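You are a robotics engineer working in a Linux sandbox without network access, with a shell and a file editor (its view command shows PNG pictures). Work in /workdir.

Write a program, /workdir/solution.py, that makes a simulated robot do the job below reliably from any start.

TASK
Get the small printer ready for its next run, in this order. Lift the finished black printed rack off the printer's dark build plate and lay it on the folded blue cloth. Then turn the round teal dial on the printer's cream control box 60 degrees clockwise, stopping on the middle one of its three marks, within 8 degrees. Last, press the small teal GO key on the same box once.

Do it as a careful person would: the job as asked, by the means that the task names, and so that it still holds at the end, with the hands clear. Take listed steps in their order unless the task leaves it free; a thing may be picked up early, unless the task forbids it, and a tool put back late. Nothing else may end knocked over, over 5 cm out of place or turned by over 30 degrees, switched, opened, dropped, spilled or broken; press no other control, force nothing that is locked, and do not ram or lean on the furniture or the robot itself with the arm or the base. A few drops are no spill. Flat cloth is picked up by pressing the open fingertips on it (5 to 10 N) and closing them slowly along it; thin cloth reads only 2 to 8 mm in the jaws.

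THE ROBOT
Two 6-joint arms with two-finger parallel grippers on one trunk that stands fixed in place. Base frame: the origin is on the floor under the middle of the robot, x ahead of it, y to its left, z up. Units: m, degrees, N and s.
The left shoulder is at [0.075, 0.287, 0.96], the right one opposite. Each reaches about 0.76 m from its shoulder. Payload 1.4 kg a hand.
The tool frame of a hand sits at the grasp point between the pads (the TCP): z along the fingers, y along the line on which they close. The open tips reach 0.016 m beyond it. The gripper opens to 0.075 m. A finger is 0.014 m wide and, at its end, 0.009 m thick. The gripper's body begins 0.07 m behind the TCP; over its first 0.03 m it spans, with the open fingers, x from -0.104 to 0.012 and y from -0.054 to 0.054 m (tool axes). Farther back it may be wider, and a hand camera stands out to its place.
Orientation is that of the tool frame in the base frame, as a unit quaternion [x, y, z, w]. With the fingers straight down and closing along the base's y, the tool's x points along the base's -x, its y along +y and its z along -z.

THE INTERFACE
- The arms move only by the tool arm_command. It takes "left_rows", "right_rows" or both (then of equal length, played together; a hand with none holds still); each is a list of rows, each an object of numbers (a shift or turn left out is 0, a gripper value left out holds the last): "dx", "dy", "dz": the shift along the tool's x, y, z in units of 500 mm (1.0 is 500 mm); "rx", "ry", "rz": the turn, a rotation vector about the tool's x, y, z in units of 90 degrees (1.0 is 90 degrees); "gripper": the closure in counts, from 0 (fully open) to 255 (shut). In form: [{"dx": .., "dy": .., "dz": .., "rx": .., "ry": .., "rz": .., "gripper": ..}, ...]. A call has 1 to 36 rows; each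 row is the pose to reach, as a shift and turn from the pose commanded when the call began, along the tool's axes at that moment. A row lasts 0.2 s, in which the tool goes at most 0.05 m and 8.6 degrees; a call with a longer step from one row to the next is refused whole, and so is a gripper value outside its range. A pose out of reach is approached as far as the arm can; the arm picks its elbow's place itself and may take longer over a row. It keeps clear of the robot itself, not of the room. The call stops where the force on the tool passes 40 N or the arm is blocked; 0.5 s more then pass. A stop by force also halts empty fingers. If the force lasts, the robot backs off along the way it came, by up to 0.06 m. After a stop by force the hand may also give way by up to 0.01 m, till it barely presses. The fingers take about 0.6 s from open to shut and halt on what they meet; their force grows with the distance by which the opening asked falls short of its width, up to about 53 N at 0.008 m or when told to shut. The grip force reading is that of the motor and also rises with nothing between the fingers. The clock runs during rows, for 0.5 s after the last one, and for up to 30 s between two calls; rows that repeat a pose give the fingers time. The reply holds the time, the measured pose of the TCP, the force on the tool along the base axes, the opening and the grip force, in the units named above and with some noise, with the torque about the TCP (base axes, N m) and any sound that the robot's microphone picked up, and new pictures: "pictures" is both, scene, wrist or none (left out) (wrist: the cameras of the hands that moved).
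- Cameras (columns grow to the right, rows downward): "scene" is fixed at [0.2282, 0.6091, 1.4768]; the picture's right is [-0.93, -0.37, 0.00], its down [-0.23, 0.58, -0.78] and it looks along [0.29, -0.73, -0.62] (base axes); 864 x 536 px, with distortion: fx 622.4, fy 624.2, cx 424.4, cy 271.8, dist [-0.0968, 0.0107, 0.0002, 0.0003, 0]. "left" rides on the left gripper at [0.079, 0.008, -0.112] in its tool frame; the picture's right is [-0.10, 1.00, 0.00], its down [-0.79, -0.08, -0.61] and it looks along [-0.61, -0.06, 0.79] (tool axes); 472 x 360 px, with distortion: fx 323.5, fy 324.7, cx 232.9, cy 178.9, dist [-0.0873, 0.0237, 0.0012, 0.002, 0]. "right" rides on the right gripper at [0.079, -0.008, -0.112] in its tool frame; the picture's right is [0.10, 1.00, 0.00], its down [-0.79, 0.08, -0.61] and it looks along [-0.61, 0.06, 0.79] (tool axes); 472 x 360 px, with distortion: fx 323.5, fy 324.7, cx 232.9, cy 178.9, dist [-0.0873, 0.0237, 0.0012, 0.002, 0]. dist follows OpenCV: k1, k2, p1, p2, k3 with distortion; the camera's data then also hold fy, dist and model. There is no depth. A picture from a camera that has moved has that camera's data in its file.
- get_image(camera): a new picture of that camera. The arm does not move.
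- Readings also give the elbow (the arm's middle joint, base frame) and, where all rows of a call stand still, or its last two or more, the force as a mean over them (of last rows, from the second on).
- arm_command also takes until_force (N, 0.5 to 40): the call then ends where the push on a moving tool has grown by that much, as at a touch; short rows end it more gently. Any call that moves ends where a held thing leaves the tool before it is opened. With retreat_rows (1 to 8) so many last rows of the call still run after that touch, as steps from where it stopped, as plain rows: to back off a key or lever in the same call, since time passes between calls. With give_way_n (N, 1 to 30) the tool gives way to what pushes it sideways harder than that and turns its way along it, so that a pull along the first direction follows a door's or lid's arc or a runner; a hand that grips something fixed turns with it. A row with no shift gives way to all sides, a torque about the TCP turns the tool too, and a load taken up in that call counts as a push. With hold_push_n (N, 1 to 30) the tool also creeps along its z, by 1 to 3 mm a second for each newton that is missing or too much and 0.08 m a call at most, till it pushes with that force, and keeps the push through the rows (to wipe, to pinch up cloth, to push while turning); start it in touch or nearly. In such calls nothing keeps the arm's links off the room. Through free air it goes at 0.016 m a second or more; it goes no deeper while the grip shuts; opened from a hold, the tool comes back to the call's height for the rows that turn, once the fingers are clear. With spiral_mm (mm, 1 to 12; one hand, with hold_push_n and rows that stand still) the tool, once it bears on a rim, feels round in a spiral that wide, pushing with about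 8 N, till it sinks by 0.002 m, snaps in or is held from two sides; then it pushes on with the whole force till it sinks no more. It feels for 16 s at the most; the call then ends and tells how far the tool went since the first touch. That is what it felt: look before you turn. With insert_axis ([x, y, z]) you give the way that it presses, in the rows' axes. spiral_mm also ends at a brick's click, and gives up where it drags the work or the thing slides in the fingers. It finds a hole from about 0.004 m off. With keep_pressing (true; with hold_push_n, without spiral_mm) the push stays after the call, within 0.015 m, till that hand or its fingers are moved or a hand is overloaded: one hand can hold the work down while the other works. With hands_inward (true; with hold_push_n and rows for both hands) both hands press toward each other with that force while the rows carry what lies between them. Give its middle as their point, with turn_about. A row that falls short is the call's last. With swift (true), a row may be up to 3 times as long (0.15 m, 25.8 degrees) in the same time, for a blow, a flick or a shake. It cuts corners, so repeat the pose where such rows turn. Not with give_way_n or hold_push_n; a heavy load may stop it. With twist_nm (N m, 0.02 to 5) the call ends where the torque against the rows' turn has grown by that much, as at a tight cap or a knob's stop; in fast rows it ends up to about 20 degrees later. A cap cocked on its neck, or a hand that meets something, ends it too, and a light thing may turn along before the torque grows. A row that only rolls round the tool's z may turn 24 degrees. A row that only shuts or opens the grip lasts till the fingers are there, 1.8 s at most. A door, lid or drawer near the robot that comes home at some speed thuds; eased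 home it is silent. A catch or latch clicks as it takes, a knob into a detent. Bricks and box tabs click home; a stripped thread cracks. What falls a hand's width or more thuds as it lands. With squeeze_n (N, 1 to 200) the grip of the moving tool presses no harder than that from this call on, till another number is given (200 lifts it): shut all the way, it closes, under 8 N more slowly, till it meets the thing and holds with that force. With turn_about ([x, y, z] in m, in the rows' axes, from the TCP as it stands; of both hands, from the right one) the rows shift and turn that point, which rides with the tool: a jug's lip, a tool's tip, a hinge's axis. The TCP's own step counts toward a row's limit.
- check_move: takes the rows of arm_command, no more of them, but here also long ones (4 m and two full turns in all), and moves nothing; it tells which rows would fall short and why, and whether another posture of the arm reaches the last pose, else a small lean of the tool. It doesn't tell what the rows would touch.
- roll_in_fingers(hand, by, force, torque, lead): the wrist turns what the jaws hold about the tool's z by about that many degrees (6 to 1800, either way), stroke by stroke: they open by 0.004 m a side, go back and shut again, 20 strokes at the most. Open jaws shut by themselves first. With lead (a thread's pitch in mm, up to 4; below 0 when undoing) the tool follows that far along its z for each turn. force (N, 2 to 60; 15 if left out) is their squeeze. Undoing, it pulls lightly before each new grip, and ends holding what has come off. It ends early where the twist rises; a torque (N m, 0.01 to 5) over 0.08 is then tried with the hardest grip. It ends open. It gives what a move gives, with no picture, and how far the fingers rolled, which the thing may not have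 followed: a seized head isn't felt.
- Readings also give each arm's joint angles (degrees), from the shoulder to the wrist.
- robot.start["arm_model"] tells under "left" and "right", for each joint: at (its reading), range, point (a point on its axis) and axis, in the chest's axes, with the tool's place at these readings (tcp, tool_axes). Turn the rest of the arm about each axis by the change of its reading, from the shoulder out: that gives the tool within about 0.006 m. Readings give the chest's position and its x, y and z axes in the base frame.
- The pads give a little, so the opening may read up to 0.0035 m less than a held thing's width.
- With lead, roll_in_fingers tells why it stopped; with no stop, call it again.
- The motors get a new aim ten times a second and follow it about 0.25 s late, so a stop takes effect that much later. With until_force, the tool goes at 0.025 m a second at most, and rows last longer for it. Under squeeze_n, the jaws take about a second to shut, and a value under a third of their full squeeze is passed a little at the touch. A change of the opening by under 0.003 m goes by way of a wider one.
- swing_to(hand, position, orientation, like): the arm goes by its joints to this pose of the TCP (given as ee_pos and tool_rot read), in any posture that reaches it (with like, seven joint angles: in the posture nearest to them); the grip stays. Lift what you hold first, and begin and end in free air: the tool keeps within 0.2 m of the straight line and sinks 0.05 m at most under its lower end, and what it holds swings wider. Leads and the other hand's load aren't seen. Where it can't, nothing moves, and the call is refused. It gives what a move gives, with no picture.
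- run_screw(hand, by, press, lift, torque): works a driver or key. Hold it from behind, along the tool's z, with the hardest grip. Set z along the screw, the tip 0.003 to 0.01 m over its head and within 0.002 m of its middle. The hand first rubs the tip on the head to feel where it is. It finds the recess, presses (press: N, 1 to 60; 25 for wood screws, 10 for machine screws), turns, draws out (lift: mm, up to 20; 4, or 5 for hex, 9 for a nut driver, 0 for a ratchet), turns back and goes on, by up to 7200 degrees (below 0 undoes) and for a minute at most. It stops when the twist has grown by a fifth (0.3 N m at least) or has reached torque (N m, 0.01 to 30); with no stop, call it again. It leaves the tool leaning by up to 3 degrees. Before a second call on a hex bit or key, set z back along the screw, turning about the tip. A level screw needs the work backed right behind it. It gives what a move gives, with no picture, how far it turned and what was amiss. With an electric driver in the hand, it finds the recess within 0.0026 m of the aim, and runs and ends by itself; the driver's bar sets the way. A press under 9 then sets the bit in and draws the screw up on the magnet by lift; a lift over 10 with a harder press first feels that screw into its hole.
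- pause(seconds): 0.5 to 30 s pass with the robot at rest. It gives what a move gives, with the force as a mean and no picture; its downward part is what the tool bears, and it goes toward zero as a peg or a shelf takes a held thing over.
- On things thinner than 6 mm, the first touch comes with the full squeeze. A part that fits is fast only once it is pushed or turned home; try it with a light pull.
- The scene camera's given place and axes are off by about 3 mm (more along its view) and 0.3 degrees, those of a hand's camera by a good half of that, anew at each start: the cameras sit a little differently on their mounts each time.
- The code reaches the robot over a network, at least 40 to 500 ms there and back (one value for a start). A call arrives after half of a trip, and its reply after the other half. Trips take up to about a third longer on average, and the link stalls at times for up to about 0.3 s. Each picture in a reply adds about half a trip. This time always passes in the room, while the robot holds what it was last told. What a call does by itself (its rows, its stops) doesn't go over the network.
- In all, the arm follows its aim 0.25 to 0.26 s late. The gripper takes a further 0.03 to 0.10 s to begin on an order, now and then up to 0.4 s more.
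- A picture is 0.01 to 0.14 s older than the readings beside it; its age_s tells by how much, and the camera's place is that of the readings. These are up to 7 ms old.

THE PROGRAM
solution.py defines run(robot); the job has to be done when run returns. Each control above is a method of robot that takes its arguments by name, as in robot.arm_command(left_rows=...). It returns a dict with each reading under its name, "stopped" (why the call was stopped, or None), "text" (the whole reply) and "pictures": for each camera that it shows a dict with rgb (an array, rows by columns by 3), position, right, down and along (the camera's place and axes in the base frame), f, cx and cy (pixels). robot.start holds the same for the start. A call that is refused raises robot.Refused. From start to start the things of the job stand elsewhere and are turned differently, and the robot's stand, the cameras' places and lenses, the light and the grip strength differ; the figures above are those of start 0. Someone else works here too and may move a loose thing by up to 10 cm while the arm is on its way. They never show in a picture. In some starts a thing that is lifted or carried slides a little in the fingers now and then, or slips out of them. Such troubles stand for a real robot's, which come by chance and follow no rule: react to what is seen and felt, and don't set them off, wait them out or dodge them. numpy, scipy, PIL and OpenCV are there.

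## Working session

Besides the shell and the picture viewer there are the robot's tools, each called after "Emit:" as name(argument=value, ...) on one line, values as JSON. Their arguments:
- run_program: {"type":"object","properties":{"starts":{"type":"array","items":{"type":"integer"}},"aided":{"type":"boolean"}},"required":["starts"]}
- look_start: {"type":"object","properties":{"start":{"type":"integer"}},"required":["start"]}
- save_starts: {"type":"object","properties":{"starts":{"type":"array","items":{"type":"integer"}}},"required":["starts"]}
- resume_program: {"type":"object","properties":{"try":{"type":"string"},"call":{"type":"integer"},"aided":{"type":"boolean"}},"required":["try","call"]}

Start 0 reads:
time_s: 0.0
left_ee_pos: [0.2554, 0.0933, 1.0292]
left_tool_rot: [0.002, 1.0, -0.003, -0.002]
left_wrist_force: [-0.1, -0.3, 0.3]
left_ft_torque: [-0.05, 0.01, -0.04]
left_opening: 0.075
left_grasp_force: 0.0
left_joint angles: [40.7, 10.7, 0.0, 81.7, 87.6, 89.6, 40.5]
left_elbow: [0.1129, 0.2556, 1.2195]
right_ee_pos: [0.2928, -0.1582, 1.0283]
right_tool_rot: [-0.001, 1.0, 0.0, -0.003]
right_wrist_force: [1.2, 0.0, -0.1]
right_ft_torque: [0.0, -0.03, 0.0]
right_opening: 0.0749
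right_grasp_force: 0.0
right_joint angles: [27.0, 9.8, 0.0, 83.0, 87.6, 89.8, 27.0]
right_elbow: [0.1183, -0.27, 1.2202]
chest position: [-0.0001, 0.0001, 0.9601]
chest axes: [[1.0, 0.0004, 0.0], [-0.0004, 1.0, 0.0], [0.0, 0.0, 1.0]]
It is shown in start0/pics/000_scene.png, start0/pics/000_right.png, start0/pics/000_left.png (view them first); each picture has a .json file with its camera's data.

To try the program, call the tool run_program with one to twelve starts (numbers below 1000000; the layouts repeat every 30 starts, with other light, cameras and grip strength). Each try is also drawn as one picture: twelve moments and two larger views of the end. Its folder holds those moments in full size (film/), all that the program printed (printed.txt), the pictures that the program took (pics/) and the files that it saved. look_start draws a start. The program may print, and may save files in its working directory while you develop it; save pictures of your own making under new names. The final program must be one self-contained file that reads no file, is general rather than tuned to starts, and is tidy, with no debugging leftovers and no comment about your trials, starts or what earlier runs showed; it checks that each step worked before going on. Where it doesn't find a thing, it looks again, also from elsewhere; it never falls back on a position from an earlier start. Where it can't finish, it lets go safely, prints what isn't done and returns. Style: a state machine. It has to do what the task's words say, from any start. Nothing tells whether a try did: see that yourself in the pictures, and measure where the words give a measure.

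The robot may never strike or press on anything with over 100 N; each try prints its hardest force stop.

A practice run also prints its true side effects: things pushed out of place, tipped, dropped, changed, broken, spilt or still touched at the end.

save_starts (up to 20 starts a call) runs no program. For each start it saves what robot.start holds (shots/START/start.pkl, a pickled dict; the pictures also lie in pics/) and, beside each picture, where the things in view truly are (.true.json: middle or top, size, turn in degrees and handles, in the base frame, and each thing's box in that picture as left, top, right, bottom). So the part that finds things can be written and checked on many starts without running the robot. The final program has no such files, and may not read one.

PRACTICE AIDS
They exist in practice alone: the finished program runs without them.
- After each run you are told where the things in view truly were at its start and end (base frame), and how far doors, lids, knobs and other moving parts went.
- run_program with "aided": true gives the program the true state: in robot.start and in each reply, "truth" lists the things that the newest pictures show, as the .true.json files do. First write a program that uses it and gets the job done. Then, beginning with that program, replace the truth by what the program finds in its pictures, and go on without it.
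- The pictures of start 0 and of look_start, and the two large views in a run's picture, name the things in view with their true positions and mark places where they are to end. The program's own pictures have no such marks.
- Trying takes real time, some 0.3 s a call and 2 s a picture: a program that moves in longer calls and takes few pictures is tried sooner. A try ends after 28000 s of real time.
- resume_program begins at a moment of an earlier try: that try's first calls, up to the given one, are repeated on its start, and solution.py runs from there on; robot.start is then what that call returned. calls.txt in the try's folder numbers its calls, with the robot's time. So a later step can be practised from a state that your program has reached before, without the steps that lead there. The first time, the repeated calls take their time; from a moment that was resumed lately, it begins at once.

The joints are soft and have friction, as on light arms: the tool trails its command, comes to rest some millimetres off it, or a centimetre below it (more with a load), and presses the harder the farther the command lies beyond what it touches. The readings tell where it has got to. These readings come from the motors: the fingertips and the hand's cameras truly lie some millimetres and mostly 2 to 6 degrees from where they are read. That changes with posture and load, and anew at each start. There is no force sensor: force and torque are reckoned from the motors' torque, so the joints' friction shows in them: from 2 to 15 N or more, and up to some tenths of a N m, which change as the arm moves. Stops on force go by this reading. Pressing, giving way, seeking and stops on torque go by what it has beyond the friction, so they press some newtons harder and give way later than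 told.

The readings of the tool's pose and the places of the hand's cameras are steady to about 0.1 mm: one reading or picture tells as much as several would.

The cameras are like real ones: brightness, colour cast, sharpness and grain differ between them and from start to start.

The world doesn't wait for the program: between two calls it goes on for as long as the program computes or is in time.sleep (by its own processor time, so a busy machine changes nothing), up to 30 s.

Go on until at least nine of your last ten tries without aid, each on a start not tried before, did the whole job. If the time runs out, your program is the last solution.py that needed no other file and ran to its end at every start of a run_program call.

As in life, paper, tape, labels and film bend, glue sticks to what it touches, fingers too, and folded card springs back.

```bash
cd /workdir; ls -laR . | head -50; cat start0/pics/*.json; nproc; free -g; python3 -c "import cv2, scipy, numpy; print(cv2.__version__, scipy.__version__, numpy.__version__)"; pip list 2>/dev/null
```

```text
.:
total 16
drwxr-xr-x  4 agent agent 4096 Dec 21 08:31 .
drwxr-xr-x 22 root  root  4096 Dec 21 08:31 ..
drwxr-xr-x  2 agent agent 4096 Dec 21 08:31 pics
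drwxr-xr-x  3 agent agent 4096 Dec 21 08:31 start0

./pics:
total 8
drwxr-xr-x 2 agent agent 4096 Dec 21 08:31 .
drwxr-xr-x 4 agent agent 4096 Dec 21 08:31 ..

./start0:
total 12
drwxr-xr-x 3 agent agent 4096 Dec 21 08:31 .
drwxr-xr-x 4 agent agent 4096 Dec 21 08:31 ..
drwxr-xr-x 2 agent agent 4096 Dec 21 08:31 pics

./start0/pics:
total 1112
drwxr-xr-x 2 agent agent   4096 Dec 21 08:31 .
drwxr-xr-x 3 agent agent   4096 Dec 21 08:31 ..
-rw-r--r-- 1 agent agent    275 Jan  1  1970 000_left.json
-rw-r--r-- 1 agent agent 207450 Jan  1  1970 000_left.png
-rw-r--r-- 1 agent agent    275 Jan  1  1970 000_right.json
-rw-r--r-- 1 agent agent 220543 Jan  1  1970 000_right.png
-rw-r--r-- 1 agent agent    277 Jan  1  1970 000_scene.json
-rw-r--r-- 1 agent agent 686381 Jan  1  1970 000_scene.png
{"position": [0.1774, 0.1013, 1.1416], "right": [0.0998, 0.995, -0.0064], "down": [0.7885, -0.0752, 0.6104], "along": [0.6069, -0.066, -0.7921], "f": 323.5, "cx": 232.9, "cy": 178.9, "fy": 324.7, "dist": [-0.0873, 0.0237, 0.0012, 0.002, 0], "model": "radial", "age_s": 0.038}{"position": [0.2147, -0.1659, 1.1411], "right": [-0.0995, 0.995, 0.0001], "down": [0.7903, 0.0789, 0.6077], "along": [0.6047, 0.0606, -0.7942], "f": 323.5, "cx": 232.9, "cy": 178.9, "fy": 324.7, "dist": [-0.0873, 0.0237, 0.0012, 0.002, 0], "model": "radial", "age_s": 0.025}{"position": [0.2282, 0.6091, 1.4768], "right": [-0.9286, -0.3711, 0.0], "down": [-0.2312, 0.5787, -0.7821], "along": [0.2902, -0.7262, -0.6232], "f": 622.4, "cx": 424.4, "cy": 271.8, "fy": 624.2, "dist": [-0.0968, 0.0107, 0.0002, 0.0003, 0], "model": "radial", "age_s": 0.041}2
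               total        used        free      shared  buff/cache   available
Mem:               3           0           3           0           0           3
Swap:              0           0           0
4.12.0 1.16.1 2.3.5
```

View /workdir/start0/pics/000_scene.png

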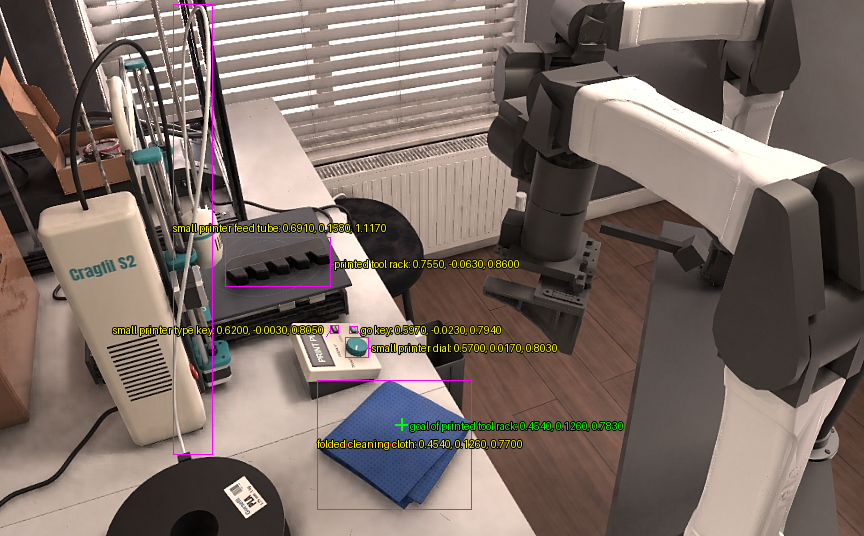

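View /workdir/start0/pics/000_right.png

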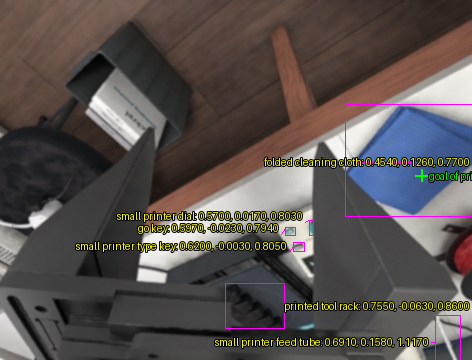

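View /workdir/start0/pics/000_left.png

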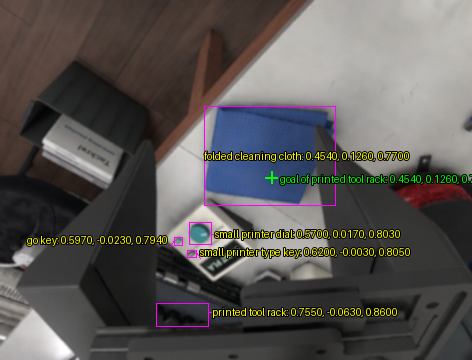

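Emit:
save_starts(starts=[0,1,2,3,4,5,6,7,8,9,10,11,12,13,14,15,16,17,18,19])

```text
shots/0: start.pkl, pics/000_scene.true.json, pics/000_right.true.json, pics/000_left.true.json
shots/1: start.pkl, pics/000_scene.true.json, pics/000_right.true.json, pics/000_left.true.json
shots/2: start.pkl, pics/000_scene.true.json, pics/000_right.true.json, pics/000_left.true.json
shots/3: start.pkl, pics/000_scene.true.json, pics/000_right.true.json, pics/000_left.true.json
shots/4: start.pkl, pics/000_scene.true.json, pics/000_right.true.json, pics/000_left.true.json
shots/5: start.pkl, pics/000_scene.true.json, pics/000_right.true.json, pics/000_left.true.json
shots/6: start.pkl, pics/000_scene.true.json, pics/000_right.true.json, pics/000_left.true.json
shots/7: start.pkl, pics/000_scene.true.json, pics/000_right.true.json, pics/000_left.true.json
shots/8: start.pkl, pics/000_scene.true.json, pics/000_right.true.json, pics/000_left.true.json
shots/9: start.pkl, pics/000_scene.true.json, pics/000_right.true.json, pics/000_left.true.json
shots/10: start.pkl, pics/000_scene.true.json, pics/000_right.true.json, pics/000_left.true.json
shots/11: start.pkl, pics/000_scene.true.json, pics/000_right.true.json, pics/000_left.true.json
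shots/12: start.pkl, pics/000_scene.true.json, pics/000_right.true.json, pics/000_left.true.json
shots/13: start.pkl, pics/000_scene.true.json, pics/000_right.true.json, pics/000_left.true.json
shots/14: start.pkl, pics/000_scene.true.json, pics/000_right.true.json, pics/000_left.true.json
shots/15: start.pkl, pics/000_scene.true.json, pics/000_right.true.json, pics/000_left.true.json
shots/16: start.pkl, pics/000_scene.true.json, pics/000_right.true.json, pics/000_left.true.json
shots/17: start.pkl, pics/000_scene.true.json, pics/000_right.true.json, pics/000_left.true.json
shots/18: start.pkl, pics/000_scene.true.json, pics/000_right.true.json, pics/000_left.true.json
shots/19: start.pkl, pics/000_scene.true.json, pics/000_right.true.json, pics/000_left.true.json
```

```bash
cd /workdir; ls -R shots/0; cat shots/0/pics/000_scene.true.json; echo; cat shots/1/pics/000_scene.true.json; python3 -c "
import pickle
d=pickle.load(open('shots/0/start.pkl','rb'))
for k,v in d.items():
    if k=='pictures':
        for c,p in v.items(): print(c,{a:(b if a!='rgb' else b.shape) for a,b in p.items()})
    else: print(k,repr(v))
"
```

```text
shots/0:
pics
start.pkl

shots/0/pics:
000_left.json
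000_left.png
000_left.true.json
000_right.json
000_right.png
000_right.true.json
000_scene.json
000_scene.png
000_scene.true.json
{"time_s": 0.0, "things": [{"name": "printed tool rack", "centre": [0.755, -0.063, 0.86], "size": [0.168, 0.063, 0.02], "yaw": 45.0, "tilt": 0, "foot_top_z": [0.85, 0.87], "box": [225, 237, 330, 286]}, {"name": "folded cleaning cloth", "centre": [0.454, 0.126, 0.77], "size": [0.161, 0.168, 0.02], "yaw": -104.0, "tilt": 0, "foot_top_z": [0.759, 0.781], "box": [317, 380, 471, 509]}, {"name": "small printer dial", "centre": [0.57, 0.017, 0.803], "handles": [[0.57, 0.017, 0.806]], "moves": "turns", "axis": [0.24, 0.24, -0.94], "pivot": [0.571, 0.019, 0.799], "now": 0.0, "shut_open": [0.0, 120.0], "box": [345, 337, 368, 357]}, {"name": "go key", "centre": [0.597, -0.023, 0.794], "handles": [[0.597, -0.024, 0.796]], "moves": "slides", "axis": [0.24, 0.24, -0.94], "now": -0.0, "shut_open": [0.0, 0.002], "box": [349, 326, 357, 333]}, {"name": "small printer type key", "centre": [0.62, -0.003, 0.805], "handles": [[0.62, -0.004, 0.807]], "moves": "slides", "axis": [0.24, 0.24, -0.94], "now": -0.0, "shut_open": [0.0, 0.002], "box": [330, 325, 338, 333]}, {"name": "small printer feed tube", "centre": [0.691, 0.158, 1.117], "corners": [[0.677, 0.292, 0.818], [0.624, 0.2, 1.176], [0.733, 0.055, 1.272], [0.776, 0.058, 1.103]], "top_z": 1.315, "box": [173, 4, 212, 454]}]}
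{"time_s": 0.0, "things": [{"name": "printed tool rack", "centre": [0.719, -0.099, 0.86], "size": [0.168, 0.063, 0.02], "yaw": 45.0, "tilt": 0, "foot_top_z": [0.85, 0.87], "box": [366, 386, 488, 475]}, {"name": "folded cleaning cloth", "centre": [0.341, 0.201, 0.77], "size": [0.161, 0.168, 0.02], "yaw": 39.0, "tilt": 0, "foot_top_z": [0.759, 0.781], "box": [460, 208, 559, 282]}, {"name": "small printer dial", "centre": [0.535, -0.018, 0.803], "handles": [[0.534, -0.019, 0.806]], "moves": "turns", "axis": [0.24, 0.24, -0.94], "pivot": [0.536, -0.017, 0.799], "now": 0.0, "shut_open": [0.0, 120.0], "box": [431, 326, 451, 345]}, {"name": "go key", "centre": [0.562, -0.059, 0.794], "handles": [[0.562, -0.059, 0.796]], "moves": "slides", "axis": [0.24, 0.24, -0.94], "now": -0.0, "shut_open": [0.0, 0.002], "box": [419, 353, 427, 361]}, {"name": "usb stick", "centre": [0.368, 0.389, 0.764], "size": [0.058, 0.018, 0.009], "yaw": -25.0, "tilt": 0, "foot_top_z": [0.76, 0.769], "box": [590, 224, 600, 245]}, {"name": "small printer feed tube", "centre": [0.655, 0.122, 1.117], "corners": [[0.642, 0.256, 0.818], [0.589, 0.165, 1.176], [0.697, 0.019, 1.272], [0.74, 0.022, 1.103]], "top_z": 1.315, "box": [539, 60, 620, 351]}, {"name": "small printer type key", "centre": [0.585, -0.039, 0.805], "handles": [[0.584, -0.039, 0.807]], "moves": "slides", "axis": [0.24, 0.24, -0.94], "now": -0.0, "shut_open": [0.0, 0.002], "box": [434, 357, 444, 367]}, {"name": "crimson pla spool", "centre": [0.555, 0.343, 0.81], "size": [0.2, 0.2, 0.062], "yaw": -25.0, "tilt": 0, "foot_top_z": [0.779, 0.841], "box": [576, 239, 632, 332]}, {"name": "brass nozzle", "centre": [0.419, 0.44, 0.769], "size": [0.008, 0.007, 0.011], "yaw": -45.0, "tilt": 0, "foot_top_z": [0.764, 0.775]}, {"name": "nozzle dish", "centre":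 [0.428, 0.449, 0.767], "size": [0.07, 0.05, 0.014], "yaw": 45.0, "tilt": 0, "foot_top_z": [0.76, 0.774], "box": [620, 232, 634, 240]}, {"name": "brass nozzle", "centre": [0.436, 0.457, 0.769], "size": [0.008, 0.007, 0.011], "yaw": -45.0, "tilt": 0, "foot_top_z": [0.764, 0.775]}]}stopped None
text 'time_s: 0.0\nleft_ee_pos: [0.2554, 0.0933, 1.0292]\nleft_tool_rot: [0.002, 1.0, -0.003, -0.002]\nleft_wrist_force: [-0.1, -0.3, 0.3]\nleft_ft_torque: [-0.05, 0.01, -0.04]\nleft_opening: 0.075\nleft_grasp_force: 0.0\nleft_joint angles: [40.7, 10.7, 0.0, 81.7, 87.6, 89.6, 40.5]\nleft_elbow: [0.1129, 0.2556, 1.2195]\nright_ee_pos: [0.2928, -0.1582, 1.0283]\nright_tool_rot: [-0.001, 1.0, 0.0, -0.003]\nright_wrist_force: [1.2, 0.0, -0.1]\nright_ft_torque: [0.0, -0.03, 0.0]\nright_opening: 0.0749\nright_grasp_force: 0.0\nright_joint angles: [27.0, 9.8, 0.0, 83.0, 87.6, 89.8, 27.0]\nright_elbow: [0.1183, -0.27, 1.2202]\nchest position: [-0.0001, 0.0001, 0.9601]\nchest axes: [[1.0, 0.0004, 0.0], [-0.0004, 1.0, 0.0], [0.0, 0.0, 1.0]]'
time_s 0.0
left_ee_pos [0.2554, 0.0933, 1.0292]
left_tool_rot [0.002, 1.0, -0.003, -0.002]
left_wrist_force [-0.1, -0.3, 0.3]
left_ft_torque [-0.05, 0.01, -0.04]
left_opening 0.075
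left_grasp_force 0.0
left_joint angles [40.7, 10.7, 0.0, 81.7, 87.6, 89.6, 40.5]
left_elbow [0.1129, 0.2556, 1.2195]
right_ee_pos [0.2928, -0.1582, 1.0283]
right_tool_rot [-0.001, 1.0, 0.0, -0.003]
right_wrist_force [1.2, 0.0, -0.1]
right_ft_torque [0.0, -0.03, 0.0]
right_opening 0.0749
right_grasp_force 0.0
right_joint angles [27.0, 9.8, 0.0, 83.0, 87.6, 89.8, 27.0]
right_elbow [0.1183, -0.27, 1.2202]
chest position [-0.0001, 0.0001, 0.9601]
chest axes [[1.0, 0.0004, 0.0], [-0.0004, 1.0, 0.0], [0.0, 0.0, 1.0]]
scene {'position': array([0.2282, 0.6091, 1.4768]), 'right': array([-0.9286, -0.3711,  0.    ]), 'down': array([-0.2312,  0.5787, -0.7821]), 'along': array([ 0.2902, -0.7262, -0.6232]), 'f': 622.4, 'cx': 424.4, 'cy': 271.8, 'fy': 624.2, 'dist': array([-0.0968,  0.0107,  0.0002,  0.0003,  0.    ]), 'model': 'radial', 'age_s': 0.041, 'rgb': (536, 864, 3)}
right {'position': array([ 0.2147, -0.1659,  1.1411]), 'right': array([-9.95e-02,  9.95e-01,  1.00e-04]), 'down': array([0.7903, 0.0789, 0.6077]), 'along': array([ 0.6047,  0.0606, -0.7942]), 'f': 323.5, 'cx': 232.9, 'cy': 178.9, 'fy': 324.7, 'dist': array([-0.0873,  0.0237,  0.0012,  0.002 ,  0.    ]), 'model': 'radial', 'age_s': 0.025, 'rgb': (360, 472, 3)}
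left {'position': array([0.1774, 0.1013, 1.1416]), 'right': array([ 0.0998,  0.995 , -0.0064]), 'down': array([ 0.7885, -0.0752,  0.6104]), 'along': array([ 0.6069, -0.066 , -0.7921]), 'f': 323.5, 'cx': 232.9, 'cy': 178.9, 'fy': 324.7, 'dist': array([-0.0873,  0.0237,  0.0012,  0.002 ,  0.    ]), 'model': 'radial', 'age_s': 0.038, 'rgb': (360, 472, 3)}
arm_model {'left': {'at': [40.67, 10.66, 0.0, 81.67, 87.62, 89.64, 40.46], 'range': [[-148.0, 173.0], [-88.0, 118.0], [0.0, 0.0], [2.0, 175.0], [-88.0, 88.0], [2.0, 178.0], [-118.0, 118.0]], 'point': [[0.06, 0.3, -0.0409], [0.0752, 0.2869, 0.0], [0.0752, 0.2869, 0.0], [0.1122, 0.2551, 0.2594], [0.2997, 0.094, 0.3094], [0.3297, 0.0682, 0.2355], [0.2997, 0.0938, 0.2001]], 'axis': [[0.0, 0.0, -1.0], [0.6517, 0.7584, 0.0], [0.0, 0.0, 0.0], [0.6517, 0.7584, 0.0], [0.6517, 0.7584, 0.0], [0.7584, -0.6517, 0.0008], [0.0035, 0.0053, 1.0]], 'slides': [False, False, False, False, False, False, False], 'tcp': [0.2552, 0.0932, 0.0693], 'tool_axes': [[-1.0, 0.0038, 0.0035], [0.0038, 1.0, -0.0054], [-0.0035, -0.0053, -1.0]]}, 'right': {'at': [27.04, 9.77, 0.0, 82.97, 87.6, 89.82, 27.0], 'range': [[-148.0, 173.0], [-88.0, 118.0], [0.0, 0.0], [2.0, 175.0], [-88.0, 88.0], [2.0, 178.0], [-118.0, 118.0]], 'point': [[0.06, -0.3, -0.0409], [0.0778, -0.2909, 0.0], [0.0778, -0.2909, 0.0], [0.1177, -0.2705, 0.2602], [0.3382, -0.158, 0.3084], [0.373, -0.1403, 0.2342], [0.3376, -0.1582, 0.1991]], 'axis': [[0.0, 0.0, 1.0], [-0.4546, 0.8907, 0.0], [0.0, 0.0, 0.0], [-0.4546, 0.8907, 0.0], [-0.4546, 0.8907, 0.0], [-0.8907, -0.4545, 0.0058], [-0.0066, 0.0002, -1.0]], 'slides': [False, False, False, False, False, False, False], 'tcp': [0.2928, -0.1582, 0.0684], 'tool_axes': [[-1.0, -0.0006, 0.0066], [-0.0006, 1.0, 0.0002], [-0.0066, 0.0002, -1.0]]}}
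```

Emit:
save_starts(starts=[20,21,22,23,24,25,26,27,28,29,30,31,32,33,34,35,36,37,38,39])

```text
shots/20: start.pkl, pics/000_scene.true.json, pics/000_right.true.json, pics/000_left.true.json
shots/21: start.pkl, pics/000_scene.true.json, pics/000_right.true.json, pics/000_left.true.json
shots/22: start.pkl, pics/000_scene.true.json, pics/000_right.true.json, pics/000_left.true.json
shots/23: start.pkl, pics/000_scene.true.json, pics/000_right.true.json, pics/000_left.true.json
shots/24: start.pkl, pics/000_scene.true.json, pics/000_right.true.json, pics/000_left.true.json
shots/25: start.pkl, pics/000_scene.true.json, pics/000_right.true.json, pics/000_left.true.json
shots/26: start.pkl, pics/000_scene.true.json, pics/000_right.true.json, pics/000_left.true.json
shots/27: start.pkl, pics/000_scene.true.json, pics/000_right.true.json, pics/000_left.true.json
shots/28: start.pkl, pics/000_scene.true.json, pics/000_right.true.json, pics/000_left.true.json
shots/29: start.pkl, pics/000_scene.true.json, pics/000_right.true.json, pics/000_left.true.json
shots/30: start.pkl, pics/000_scene.true.json, pics/000_right.true.json, pics/000_left.true.json
shots/31: start.pkl, pics/000_scene.true.json, pics/000_right.true.json, pics/000_left.true.json
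shots/32: start.pkl, pics/000_scene.true.json, pics/000_right.true.json, pics/000_left.true.json
shots/33: start.pkl, pics/000_scene.true.json, pics/000_right.true.json, pics/000_left.true.json
shots/34: start.pkl, pics/000_scene.true.json, pics/000_right.true.json, pics/000_left.true.json
shots/35: start.pkl, pics/000_scene.true.json, pics/000_right.true.json, pics/000_left.true.json
shots/36: start.pkl, pics/000_scene.true.json, pics/000_right.true.json, pics/000_left.true.json
shots/37: start.pkl, pics/000_scene.true.json, pics/000_right.true.json, pics/000_left.true.json
shots/38: start.pkl, pics/000_scene.true.json, pics/000_right.true.json, pics/000_left.true.json
shots/39: start.pkl, pics/000_scene.true.json, pics/000_right.true.json, pics/000_left.true.json
```

```bash
cd /workdir; mkdir -p dev; cat > dev/ov.py <<'E'
import json,pickle,numpy as np,cv2,glob
ims=[]
for s in range(40):
    d=pickle.load(open(f'shots/{s}/start.pkl','rb'))
    T={}
    for c in ['scene','left','right']:
        for t in json.load(open(f'shots/{s}/pics/000_{c}.true.json'))['things']:
            T.setdefault(t['name'],t)
    g=lambda n,k: T.get(n,{}).get(k)
    print(s,'rack',g('printed tool rack','centre'),g('printed tool rack','yaw'),g('printed tool rack','size'),'cloth',g('folded cleaning cloth','centre'),g('folded cleaning cloth','yaw'),g('folded cleaning cloth','size'),'dial',g('small printer dial','centre'),g('small printer dial','axis'),g('small printer dial','now'),'go',g('go key','centre'),'cam',d['pictures']['scene']['position'],d['pictures']['scene']['f'],d['pictures']['scene']['rgb'].shape,d['chest position'])
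    ims.append(d['pictures']['scene']['rgb'])
for k in range(0,40,6):
    L=[cv2.resize(i,(864,536)) for i in ims[k:k+6]]
    while len(L)<6: L.append(L[0]*0)
    m=np.vstack([np.hstack(L[i:i+2]) for i in (0,2,4)])
    cv2.imwrite(f'dev/ov{k}.png',m[...,::-1])
E
python3 dev/ov.py
```

```text
0 rack [0.755, -0.063, 0.86] 45.0 [0.168, 0.063, 0.02] cloth [0.454, 0.126, 0.77] -104.0 [0.161, 0.168, 0.02] dial [0.57, 0.017, 0.803] [0.24, 0.24, -0.94] 0.0 go [0.597, -0.023, 0.794] cam [0.2282 0.6091 1.4768] 622.4 (536, 864, 3) [-0.0001, 0.0001, 0.9601]
1 rack [0.719, -0.099, 0.86] 45.0 [0.168, 0.063, 0.02] cloth [0.341, 0.201, 0.77] 39.0 [0.161, 0.168, 0.02] dial [0.535, -0.018, 0.803] [0.24, 0.24, -0.94] 0.0 go [0.562, -0.059, 0.794] cam [ 1.0215 -0.197   1.5357] 527.1 (536, 864, 3) [0.0002, -0.0, 0.96]
2 rack [0.755, -0.134, 0.86] 45.0 [0.168, 0.063, 0.02] cloth [0.384, 0.159, 0.77] 16.0 [0.161, 0.168, 0.02] dial [0.57, -0.053, 0.803] [0.24, 0.24, -0.94] 0.0 go [0.597, -0.094, 0.794] cam [ 0.9363 -0.5222  1.4601] 659.4 (536, 864, 3) [0.0, 0.0001, 0.96]
3 rack [0.684, -0.063, 0.86] 45.0 [0.168, 0.063, 0.02] cloth [0.317, 0.23, 0.77] -46.0 [0.161, 0.168, 0.02] dial [0.499, 0.017, 0.803] [0.24, 0.24, -0.94] 0.0 go [0.527, -0.023, 0.794] cam [ 0.954  -0.2954  1.4957] 611.6 (536, 864, 3) [0.0, -0.0001, 0.96]
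4 rack [0.755, -0.134, 0.86] 45.0 [0.168, 0.063, 0.02] cloth [0.404, 0.096, 0.77] -49.0 [0.161, 0.168, 0.02] dial [0.57, -0.053, 0.803] [0.24, 0.24, -0.94] 0.0 go [0.597, -0.094, 0.794] cam [0.9663 0.0948 1.6436] 660.7 (536, 864, 3) [-0.0, -0.0, 0.9601]
5 rack [0.71, -0.1, 0.86] -38.0 [0.168, 0.063, 0.02] cloth [0.399, 0.171, 0.77] -178.0 [0.161, 0.168, 0.02] dial [0.57, 0.017, 0.803] [0.24, 0.24, -0.94] 0.0 go [0.597, -0.023, 0.794] cam [ 0.8187 -0.5261  1.6132] 667.7 (536, 864, 3) [-0.0002, 0.0, 0.9601]
6 rack [0.7, -0.168, 0.86] 132.0 [0.168, 0.063, 0.02] cloth [0.412, 0.069, 0.77] 126.0 [0.161, 0.168, 0.02] dial [0.57, -0.053, 0.803] [0.24, 0.24, -0.94] 0.0 go [0.597, -0.094, 0.794] cam [ 0.9317 -0.1883  1.6374] 515.4 (536, 864, 3) [-0.0001, 0.0001, 0.9601]
7 rack [0.755, -0.063, 0.86] 45.0 [0.168, 0.063, 0.02] cloth [0.442, 0.098, 0.77] 132.0 [0.161, 0.168, 0.02] dial [0.57, 0.017, 0.803] [0.24, 0.24, -0.94] 0.0 go [0.597, -0.023, 0.794] cam [ 1.0189 -0.313   1.5009] 633.1 (536, 864, 3) [0.0001, -0.0001, 0.9598]
8 rack [0.688, -0.208, 0.86] 139.0 [0.168, 0.063, 0.02] cloth [0.395, 0.039, 0.77] 76.0 [0.161, 0.168, 0.02] dial [0.535, -0.089, 0.803] [0.24, 0.24, -0.94] 0.0 go [0.562, -0.129, 0.794] cam [ 0.9184 -0.379   1.6131] 531.2 (536, 864, 3) [0.0001, -0.0001, 0.9599]
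9 rack [0.719, -0.098, 0.86] 45.0 [0.168, 0.063, 0.02] cloth [0.344, 0.174, 0.77] -6.0 [0.161, 0.168, 0.02] dial [0.535, -0.018, 0.803] [0.24, 0.24, -0.94] 0.0 go [0.562, -0.059, 0.794] cam [ 0.766  -0.6326  1.3988] 673.1 (536, 864, 3) [0.0, 0.0001, 0.9599]
10 rack [0.684, -0.134, 0.86] 45.0 [0.168, 0.063, 0.02] cloth [0.373, 0.081, 0.77] 88.0 [0.161, 0.168, 0.02] dial [0.5, -0.053, 0.803] [0.24, 0.24, -0.94] 0.0 go [0.527, -0.094, 0.794] cam [ 0.9817 -0.1149  1.5578] 528.1 (536, 864, 3) [0.0001, -0.0, 0.9598]
11 rack [0.719, -0.028, 0.86] 45.0 [0.168, 0.063, 0.02] cloth [0.393, 0.221, 0.77] -43.0 [0.161, 0.168, 0.02] dial [0.535, 0.053, 0.803] [0.24, 0.24, -0.94] 0.0 go [0.562, 0.012, 0.794] cam [ 1.1175 -0.0634  1.432 ] 639.1 (536, 864, 3) [0.0001, 0.0001, 0.96]
12 rack [0.755, -0.134, 0.86] 45.0 [0.168, 0.063, 0.02] cloth [0.414, 0.069, 0.77] 82.0 [0.161, 0.168, 0.02] dial [0.57, -0.053, 0.803] [0.24, 0.24, -0.94] 0.0 go [0.597, -0.094, 0.794] cam [ 1.0757 -0.1919  1.5285] 535.7 (536, 864, 3) [-0.0002, -0.0001, 0.9601]
13 rack [0.657, -0.185, 0.86] -43.0 [0.168, 0.063, 0.02] cloth [0.355, 0.064, 0.77] -154.0 [0.161, 0.168, 0.02] dial [0.5, -0.053, 0.803] [0.24, 0.24, -0.94] 0.0 go [0.527, -0.094, 0.794] cam [ 0.6872 -0.5824  1.6895] 673.1 (536, 864, 3) [-0.0001, 0.0001, 0.9601]
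14 rack [0.755, -0.063, 0.86] 45.0 [0.168, 0.063, 0.02] cloth [0.393, 0.194, 0.77] 10.0 [0.161, 0.168, 0.02] dial [0.57, 0.017, 0.803] [0.24, 0.24, -0.94] 0.0 go [0.597, -0.023, 0.794] cam [ 0.7397 -0.7157  1.5143] 673.1 (536, 864, 3) [-0.0, 0.0001, 0.96]
15 rack [0.79, -0.098, 0.86] 45.0 [0.168, 0.063, 0.02] cloth [0.38, 0.168, 0.77] 43.0 [0.161, 0.168, 0.02] dial [0.606, -0.018, 0.803] [0.24, 0.24, -0.94] 0.0 go [0.633, -0.058, 0.794] cam [ 0.87   -0.4765  1.572 ] 661.9 (536, 864, 3) [-0.0, -0.0, 0.96]
16 rack [0.716, -0.114, 0.86] 141.0 [0.168, 0.063, 0.02] cloth [0.362, 0.214, 0.77] -179.0 [0.161, 0.168, 0.02] dial [0.57, 0.017, 0.803] [0.24, 0.24, -0.94] 0.0 go [0.597, -0.023, 0.794] cam [ 0.9815 -0.2948  1.6048] 513.0 (536, 864, 3) [-0.0001, -0.0001, 0.9601]
17 rack [0.689, -0.229, 0.86] 132.0 [0.168, 0.063, 0.02] cloth [0.365, 0.041, 0.77] -160.0 [0.161, 0.168, 0.02] dial [0.5, -0.053, 0.803] [0.24, 0.24, -0.94] 0.0 go [0.527, -0.094, 0.794] cam [ 0.5592 -0.9673  1.4092] 673.1 (536, 864, 3) [0.0001, 0.0, 0.9601]
18 rack [0.719, -0.098, 0.86] 45.0 [0.168, 0.063, 0.02] cloth [0.401, 0.069, 0.77] -145.0 [0.161, 0.168, 0.02] dial [0.535, -0.018, 0.803] [0.24, 0.24, -0.94] 0.0 go [0.562, -0.059, 0.794] cam [ 1.0878 -0.1908  1.4512] 549.3 (536, 864, 3) [-0.0001, 0.0002, 0.9601]
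19 rack [0.573, -0.253, 0.86] 174.0 [0.168, 0.063, 0.02] cloth [0.493, 0.288, 0.77] 125.0 [0.161, 0.168, 0.02] dial [0.515, 0.059, 0.803] [0.34, 0.0, -0.94] 0.0 go [0.506, 0.011, 0.794] cam [0.6428 0.6086 1.604 ] 527.9 (536, 864, 3) [0.0001, -0.0001, 0.9599]
20 rack [0.719, -0.028, 0.86] 45.0 [0.168, 0.063, 0.02] cloth [0.406, 0.168, 0.77] 145.0 [0.161, 0.168, 0.02] dial [0.535, 0.053, 0.803] [0.24, 0.24, -0.94] 0.0 go [0.562, 0.012, 0.794] cam [ 1.2185 -0.1305  1.8362] 673.1 (536, 864, 3) [0.0001, 0.0002, 0.9599]
21 rack [0.719, -0.169, 0.86] 45.0 [0.168, 0.063, 0.02] cloth [0.443, 0.035, 0.77] -152.0 [0.161, 0.168, 0.02] dial [0.535, -0.089, 0.803] [0.24, 0.24, -0.94] 0.0 go [0.562, -0.129, 0.794] cam [ 0.8755 -0.4559  1.5633] 622.5 (536, 864, 3) [0.0001, 0.0, 0.9601]
22 rack [0.719, -0.098, 0.86] 45.0 [0.168, 0.063, 0.02] cloth [0.427, 0.078, 0.77] 24.0 [0.161, 0.168, 0.02] dial [0.535, -0.018, 0.803] [0.24, 0.24, -0.94] 0.0 go [0.562, -0.059, 0.794] cam [ 0.193  -1.0187  1.5391] 673.1 (536, 864, 3) [-0.0, -0.0001, 0.9601]
23 rack [0.649, -0.099, 0.86] 45.0 [0.168, 0.063, 0.02] cloth [0.254, 0.18, 0.77] 72.0 [0.161, 0.168, 0.02] dial [0.464, -0.018, 0.803] [0.24, 0.24, -0.94] 0.0 go [0.491, -0.059, 0.794] cam [ 0.5995 -0.6732  1.5529] 673.1 (536, 864, 3) [0.0001, -0.0001, 0.9598]
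24 rack [0.719, -0.028, 0.86] 45.0 [0.168, 0.063, 0.02] cloth [0.31, 0.284, 0.77] 19.0 [0.161, 0.168, 0.02] dial [0.535, 0.053, 0.803] [0.24, 0.24, -0.94] 0.0 go [0.562, 0.012, 0.794] cam [ 0.8421 -0.2788  1.641 ] 545.7 (536, 864, 3) [-0.0, -0.0, 0.96]
25 rack [0.709, -0.181, 0.86] -36.0 [0.168, 0.063, 0.02] cloth [0.418, 0.098, 0.77] -87.0 [0.161, 0.168, 0.02] dial [0.535, -0.018, 0.803] [0.24, 0.24, -0.94] 0.0 go [0.562, -0.059, 0.794] cam [ 0.3503 -0.7114  1.6648] 673.1 (536, 864, 3) [0.0002, -0.0002, 0.96]
26 rack [0.662, -0.211, 0.86] 142.0 [0.168, 0.063, 0.02] cloth [0.392, 0.071, 0.77] -153.0 [0.161, 0.168, 0.02] dial [0.535, -0.089, 0.803] [0.24, 0.24, -0.94] 0.0 go [0.562, -0.129, 0.794] cam [ 1.0177 -0.3286  1.5644] 570.5 (536, 864, 3) [-0.0001, 0.0002, 0.96]
27 rack [0.755, -0.134, 0.86] 45.0 [0.168, 0.063, 0.02] cloth [0.357, 0.179, 0.77] -49.0 [0.161, 0.168, 0.02] dial [0.57, -0.053, 0.803] [0.24, 0.24, -0.94] 0.0 go [0.597, -0.094, 0.794] cam [ 1.0644 -0.317   1.4928] 560.5 (536, 864, 3) [-0.0001, 0.0, 0.96]
28 rack [0.675, -0.196, 0.86] 4.0 [0.168, 0.063, 0.02] cloth [0.552, 0.284, 0.77] -110.0 [0.161, 0.168, 0.02] dial [0.565, 0.109, 0.803] [0.34, 0.0, -0.94] 0.0 go [0.556, 0.061, 0.794] cam [ 0.3127 -0.5363  1.5558] 559.1 (536, 864, 3) [0.0001, 0.0001, 0.9599]
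29 rack [0.684, -0.063, 0.86] 45.0 [0.168, 0.063, 0.02] cloth [0.338, 0.173, 0.77] 165.0 [0.161, 0.168, 0.02] dial [0.499, 0.017, 0.803] [0.24, 0.24, -0.94] 0.0 go [0.527, -0.023, 0.794] cam [ 0.9446 -0.3544  1.5503] 665.5 (536, 864, 3) [0.0, -0.0, 0.96]
30 rack [0.755, -0.063, 0.86] 45.0 [0.168, 0.063, 0.02] cloth [0.454, 0.126, 0.77] -104.0 [0.161, 0.168, 0.02] dial [0.57, 0.017, 0.803] [0.24, 0.24, -0.94] 0.0 go [0.597, -0.023, 0.794] cam [ 0.7734 -0.4161  1.6107] 673.1 (536, 864, 3) [0.0001, 0.0, 0.96]
31 rack [0.719, -0.099, 0.86] 45.0 [0.168, 0.063, 0.02] cloth [0.341, 0.201, 0.77] 39.0 [0.161, 0.168, 0.02] dial [0.535, -0.018, 0.803] [0.24, 0.24, -0.94] 0.0 go [0.562, -0.059, 0.794] cam [1.1509 0.0123 1.9324] 673.1 (536, 864, 3) [0.0002, 0.0, 0.9599]
32 rack [0.755, -0.134, 0.86] 45.0 [0.168, 0.063, 0.02] cloth [0.384, 0.159, 0.77] 16.0 [0.161, 0.168, 0.02] dial [0.57, -0.053, 0.803] [0.24, 0.24, -0.94] 0.0 go [0.597, -0.094, 0.794] cam [ 1.0115 -0.0822  1.62  ] 512.3 (536, 864, 3) [0.0002, 0.0, 0.96]
33 rack [0.684, -0.063, 0.86] 45.0 [0.168, 0.063, 0.02] cloth [0.317, 0.23, 0.77] -46.0 [0.161, 0.168, 0.02] dial [0.499, 0.017, 0.803] [0.24, 0.24, -0.94] 0.0 go [0.527, -0.023, 0.794] cam [0.827  0.1102 1.7199] 545.9 (536, 864, 3) [0.0, -0.0001, 0.9599]
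34 rack [0.755, -0.134, 0.86] 45.0 [0.168, 0.063, 0.02] cloth [0.404, 0.096, 0.77] -49.0 [0.161, 0.168, 0.02] dial [0.57, -0.053, 0.803] [0.24, 0.24, -0.94] 0.0 go [0.597, -0.094, 0.794] cam [ 1.0565 -0.1432  1.561 ] 534.6 (536, 864, 3) [-0.0001, 0.0001, 0.9599]
35 rack [0.71, -0.1, 0.86] -38.0 [0.168, 0.063, 0.02] cloth [0.399, 0.171, 0.77] -178.0 [0.161, 0.168, 0.02] dial [0.57, 0.017, 0.803] [0.24, 0.24, -0.94] 0.0 go [0.597, -0.023, 0.794] cam [0.9294 0.1961 1.6242] 636.4 (536, 864, 3) [0.0001, -0.0, 0.9602]
36 rack [0.7, -0.168, 0.86] 132.0 [0.168, 0.063, 0.02] cloth [0.412, 0.069, 0.77] 126.0 [0.161, 0.168, 0.02] dial [0.57, -0.053, 0.803] [0.24, 0.24, -0.94] 0.0 go [0.597, -0.094, 0.794] cam [ 1.058  -0.1296  1.5293] 556.2 (536, 864, 3) [0.0, 0.0002, 0.9601]
37 rack [0.755, -0.063, 0.86] 45.0 [0.168, 0.063, 0.02] cloth [0.442, 0.098, 0.77] 132.0 [0.161, 0.168, 0.02] dial [0.57, 0.017, 0.803] [0.24, 0.24, -0.94] 0.0 go [0.597, -0.023, 0.794] cam [ 1.0549 -0.1891  1.529 ] 540.6 (536, 864, 3) [-0.0001, -0.0003, 0.96]
38 rack [0.688, -0.208, 0.86] 139.0 [0.168, 0.063, 0.02] cloth [0.395, 0.039, 0.77] 76.0 [0.161, 0.168, 0.02] dial [0.535, -0.089, 0.803] [0.24, 0.24, -0.94] 0.0 go [0.562, -0.129, 0.794] cam [ 1.0744 -0.2612  1.5066] 554.1 (536, 864, 3) [0.0002, -0.0001, 0.9601]
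39 rack [0.719, -0.099, 0.86] 45.0 [0.168, 0.063, 0.02] cloth [0.344, 0.174, 0.77] -6.0 [0.161, 0.168, 0.02] dial [0.535, -0.018, 0.803] [0.24, 0.24, -0.94] 0.0 go [0.562, -0.059, 0.794] cam [0.0964 0.6741 1.4337] 567.5 (536, 864, 3) [-0.0001, 0.0001, 0.9599]
```

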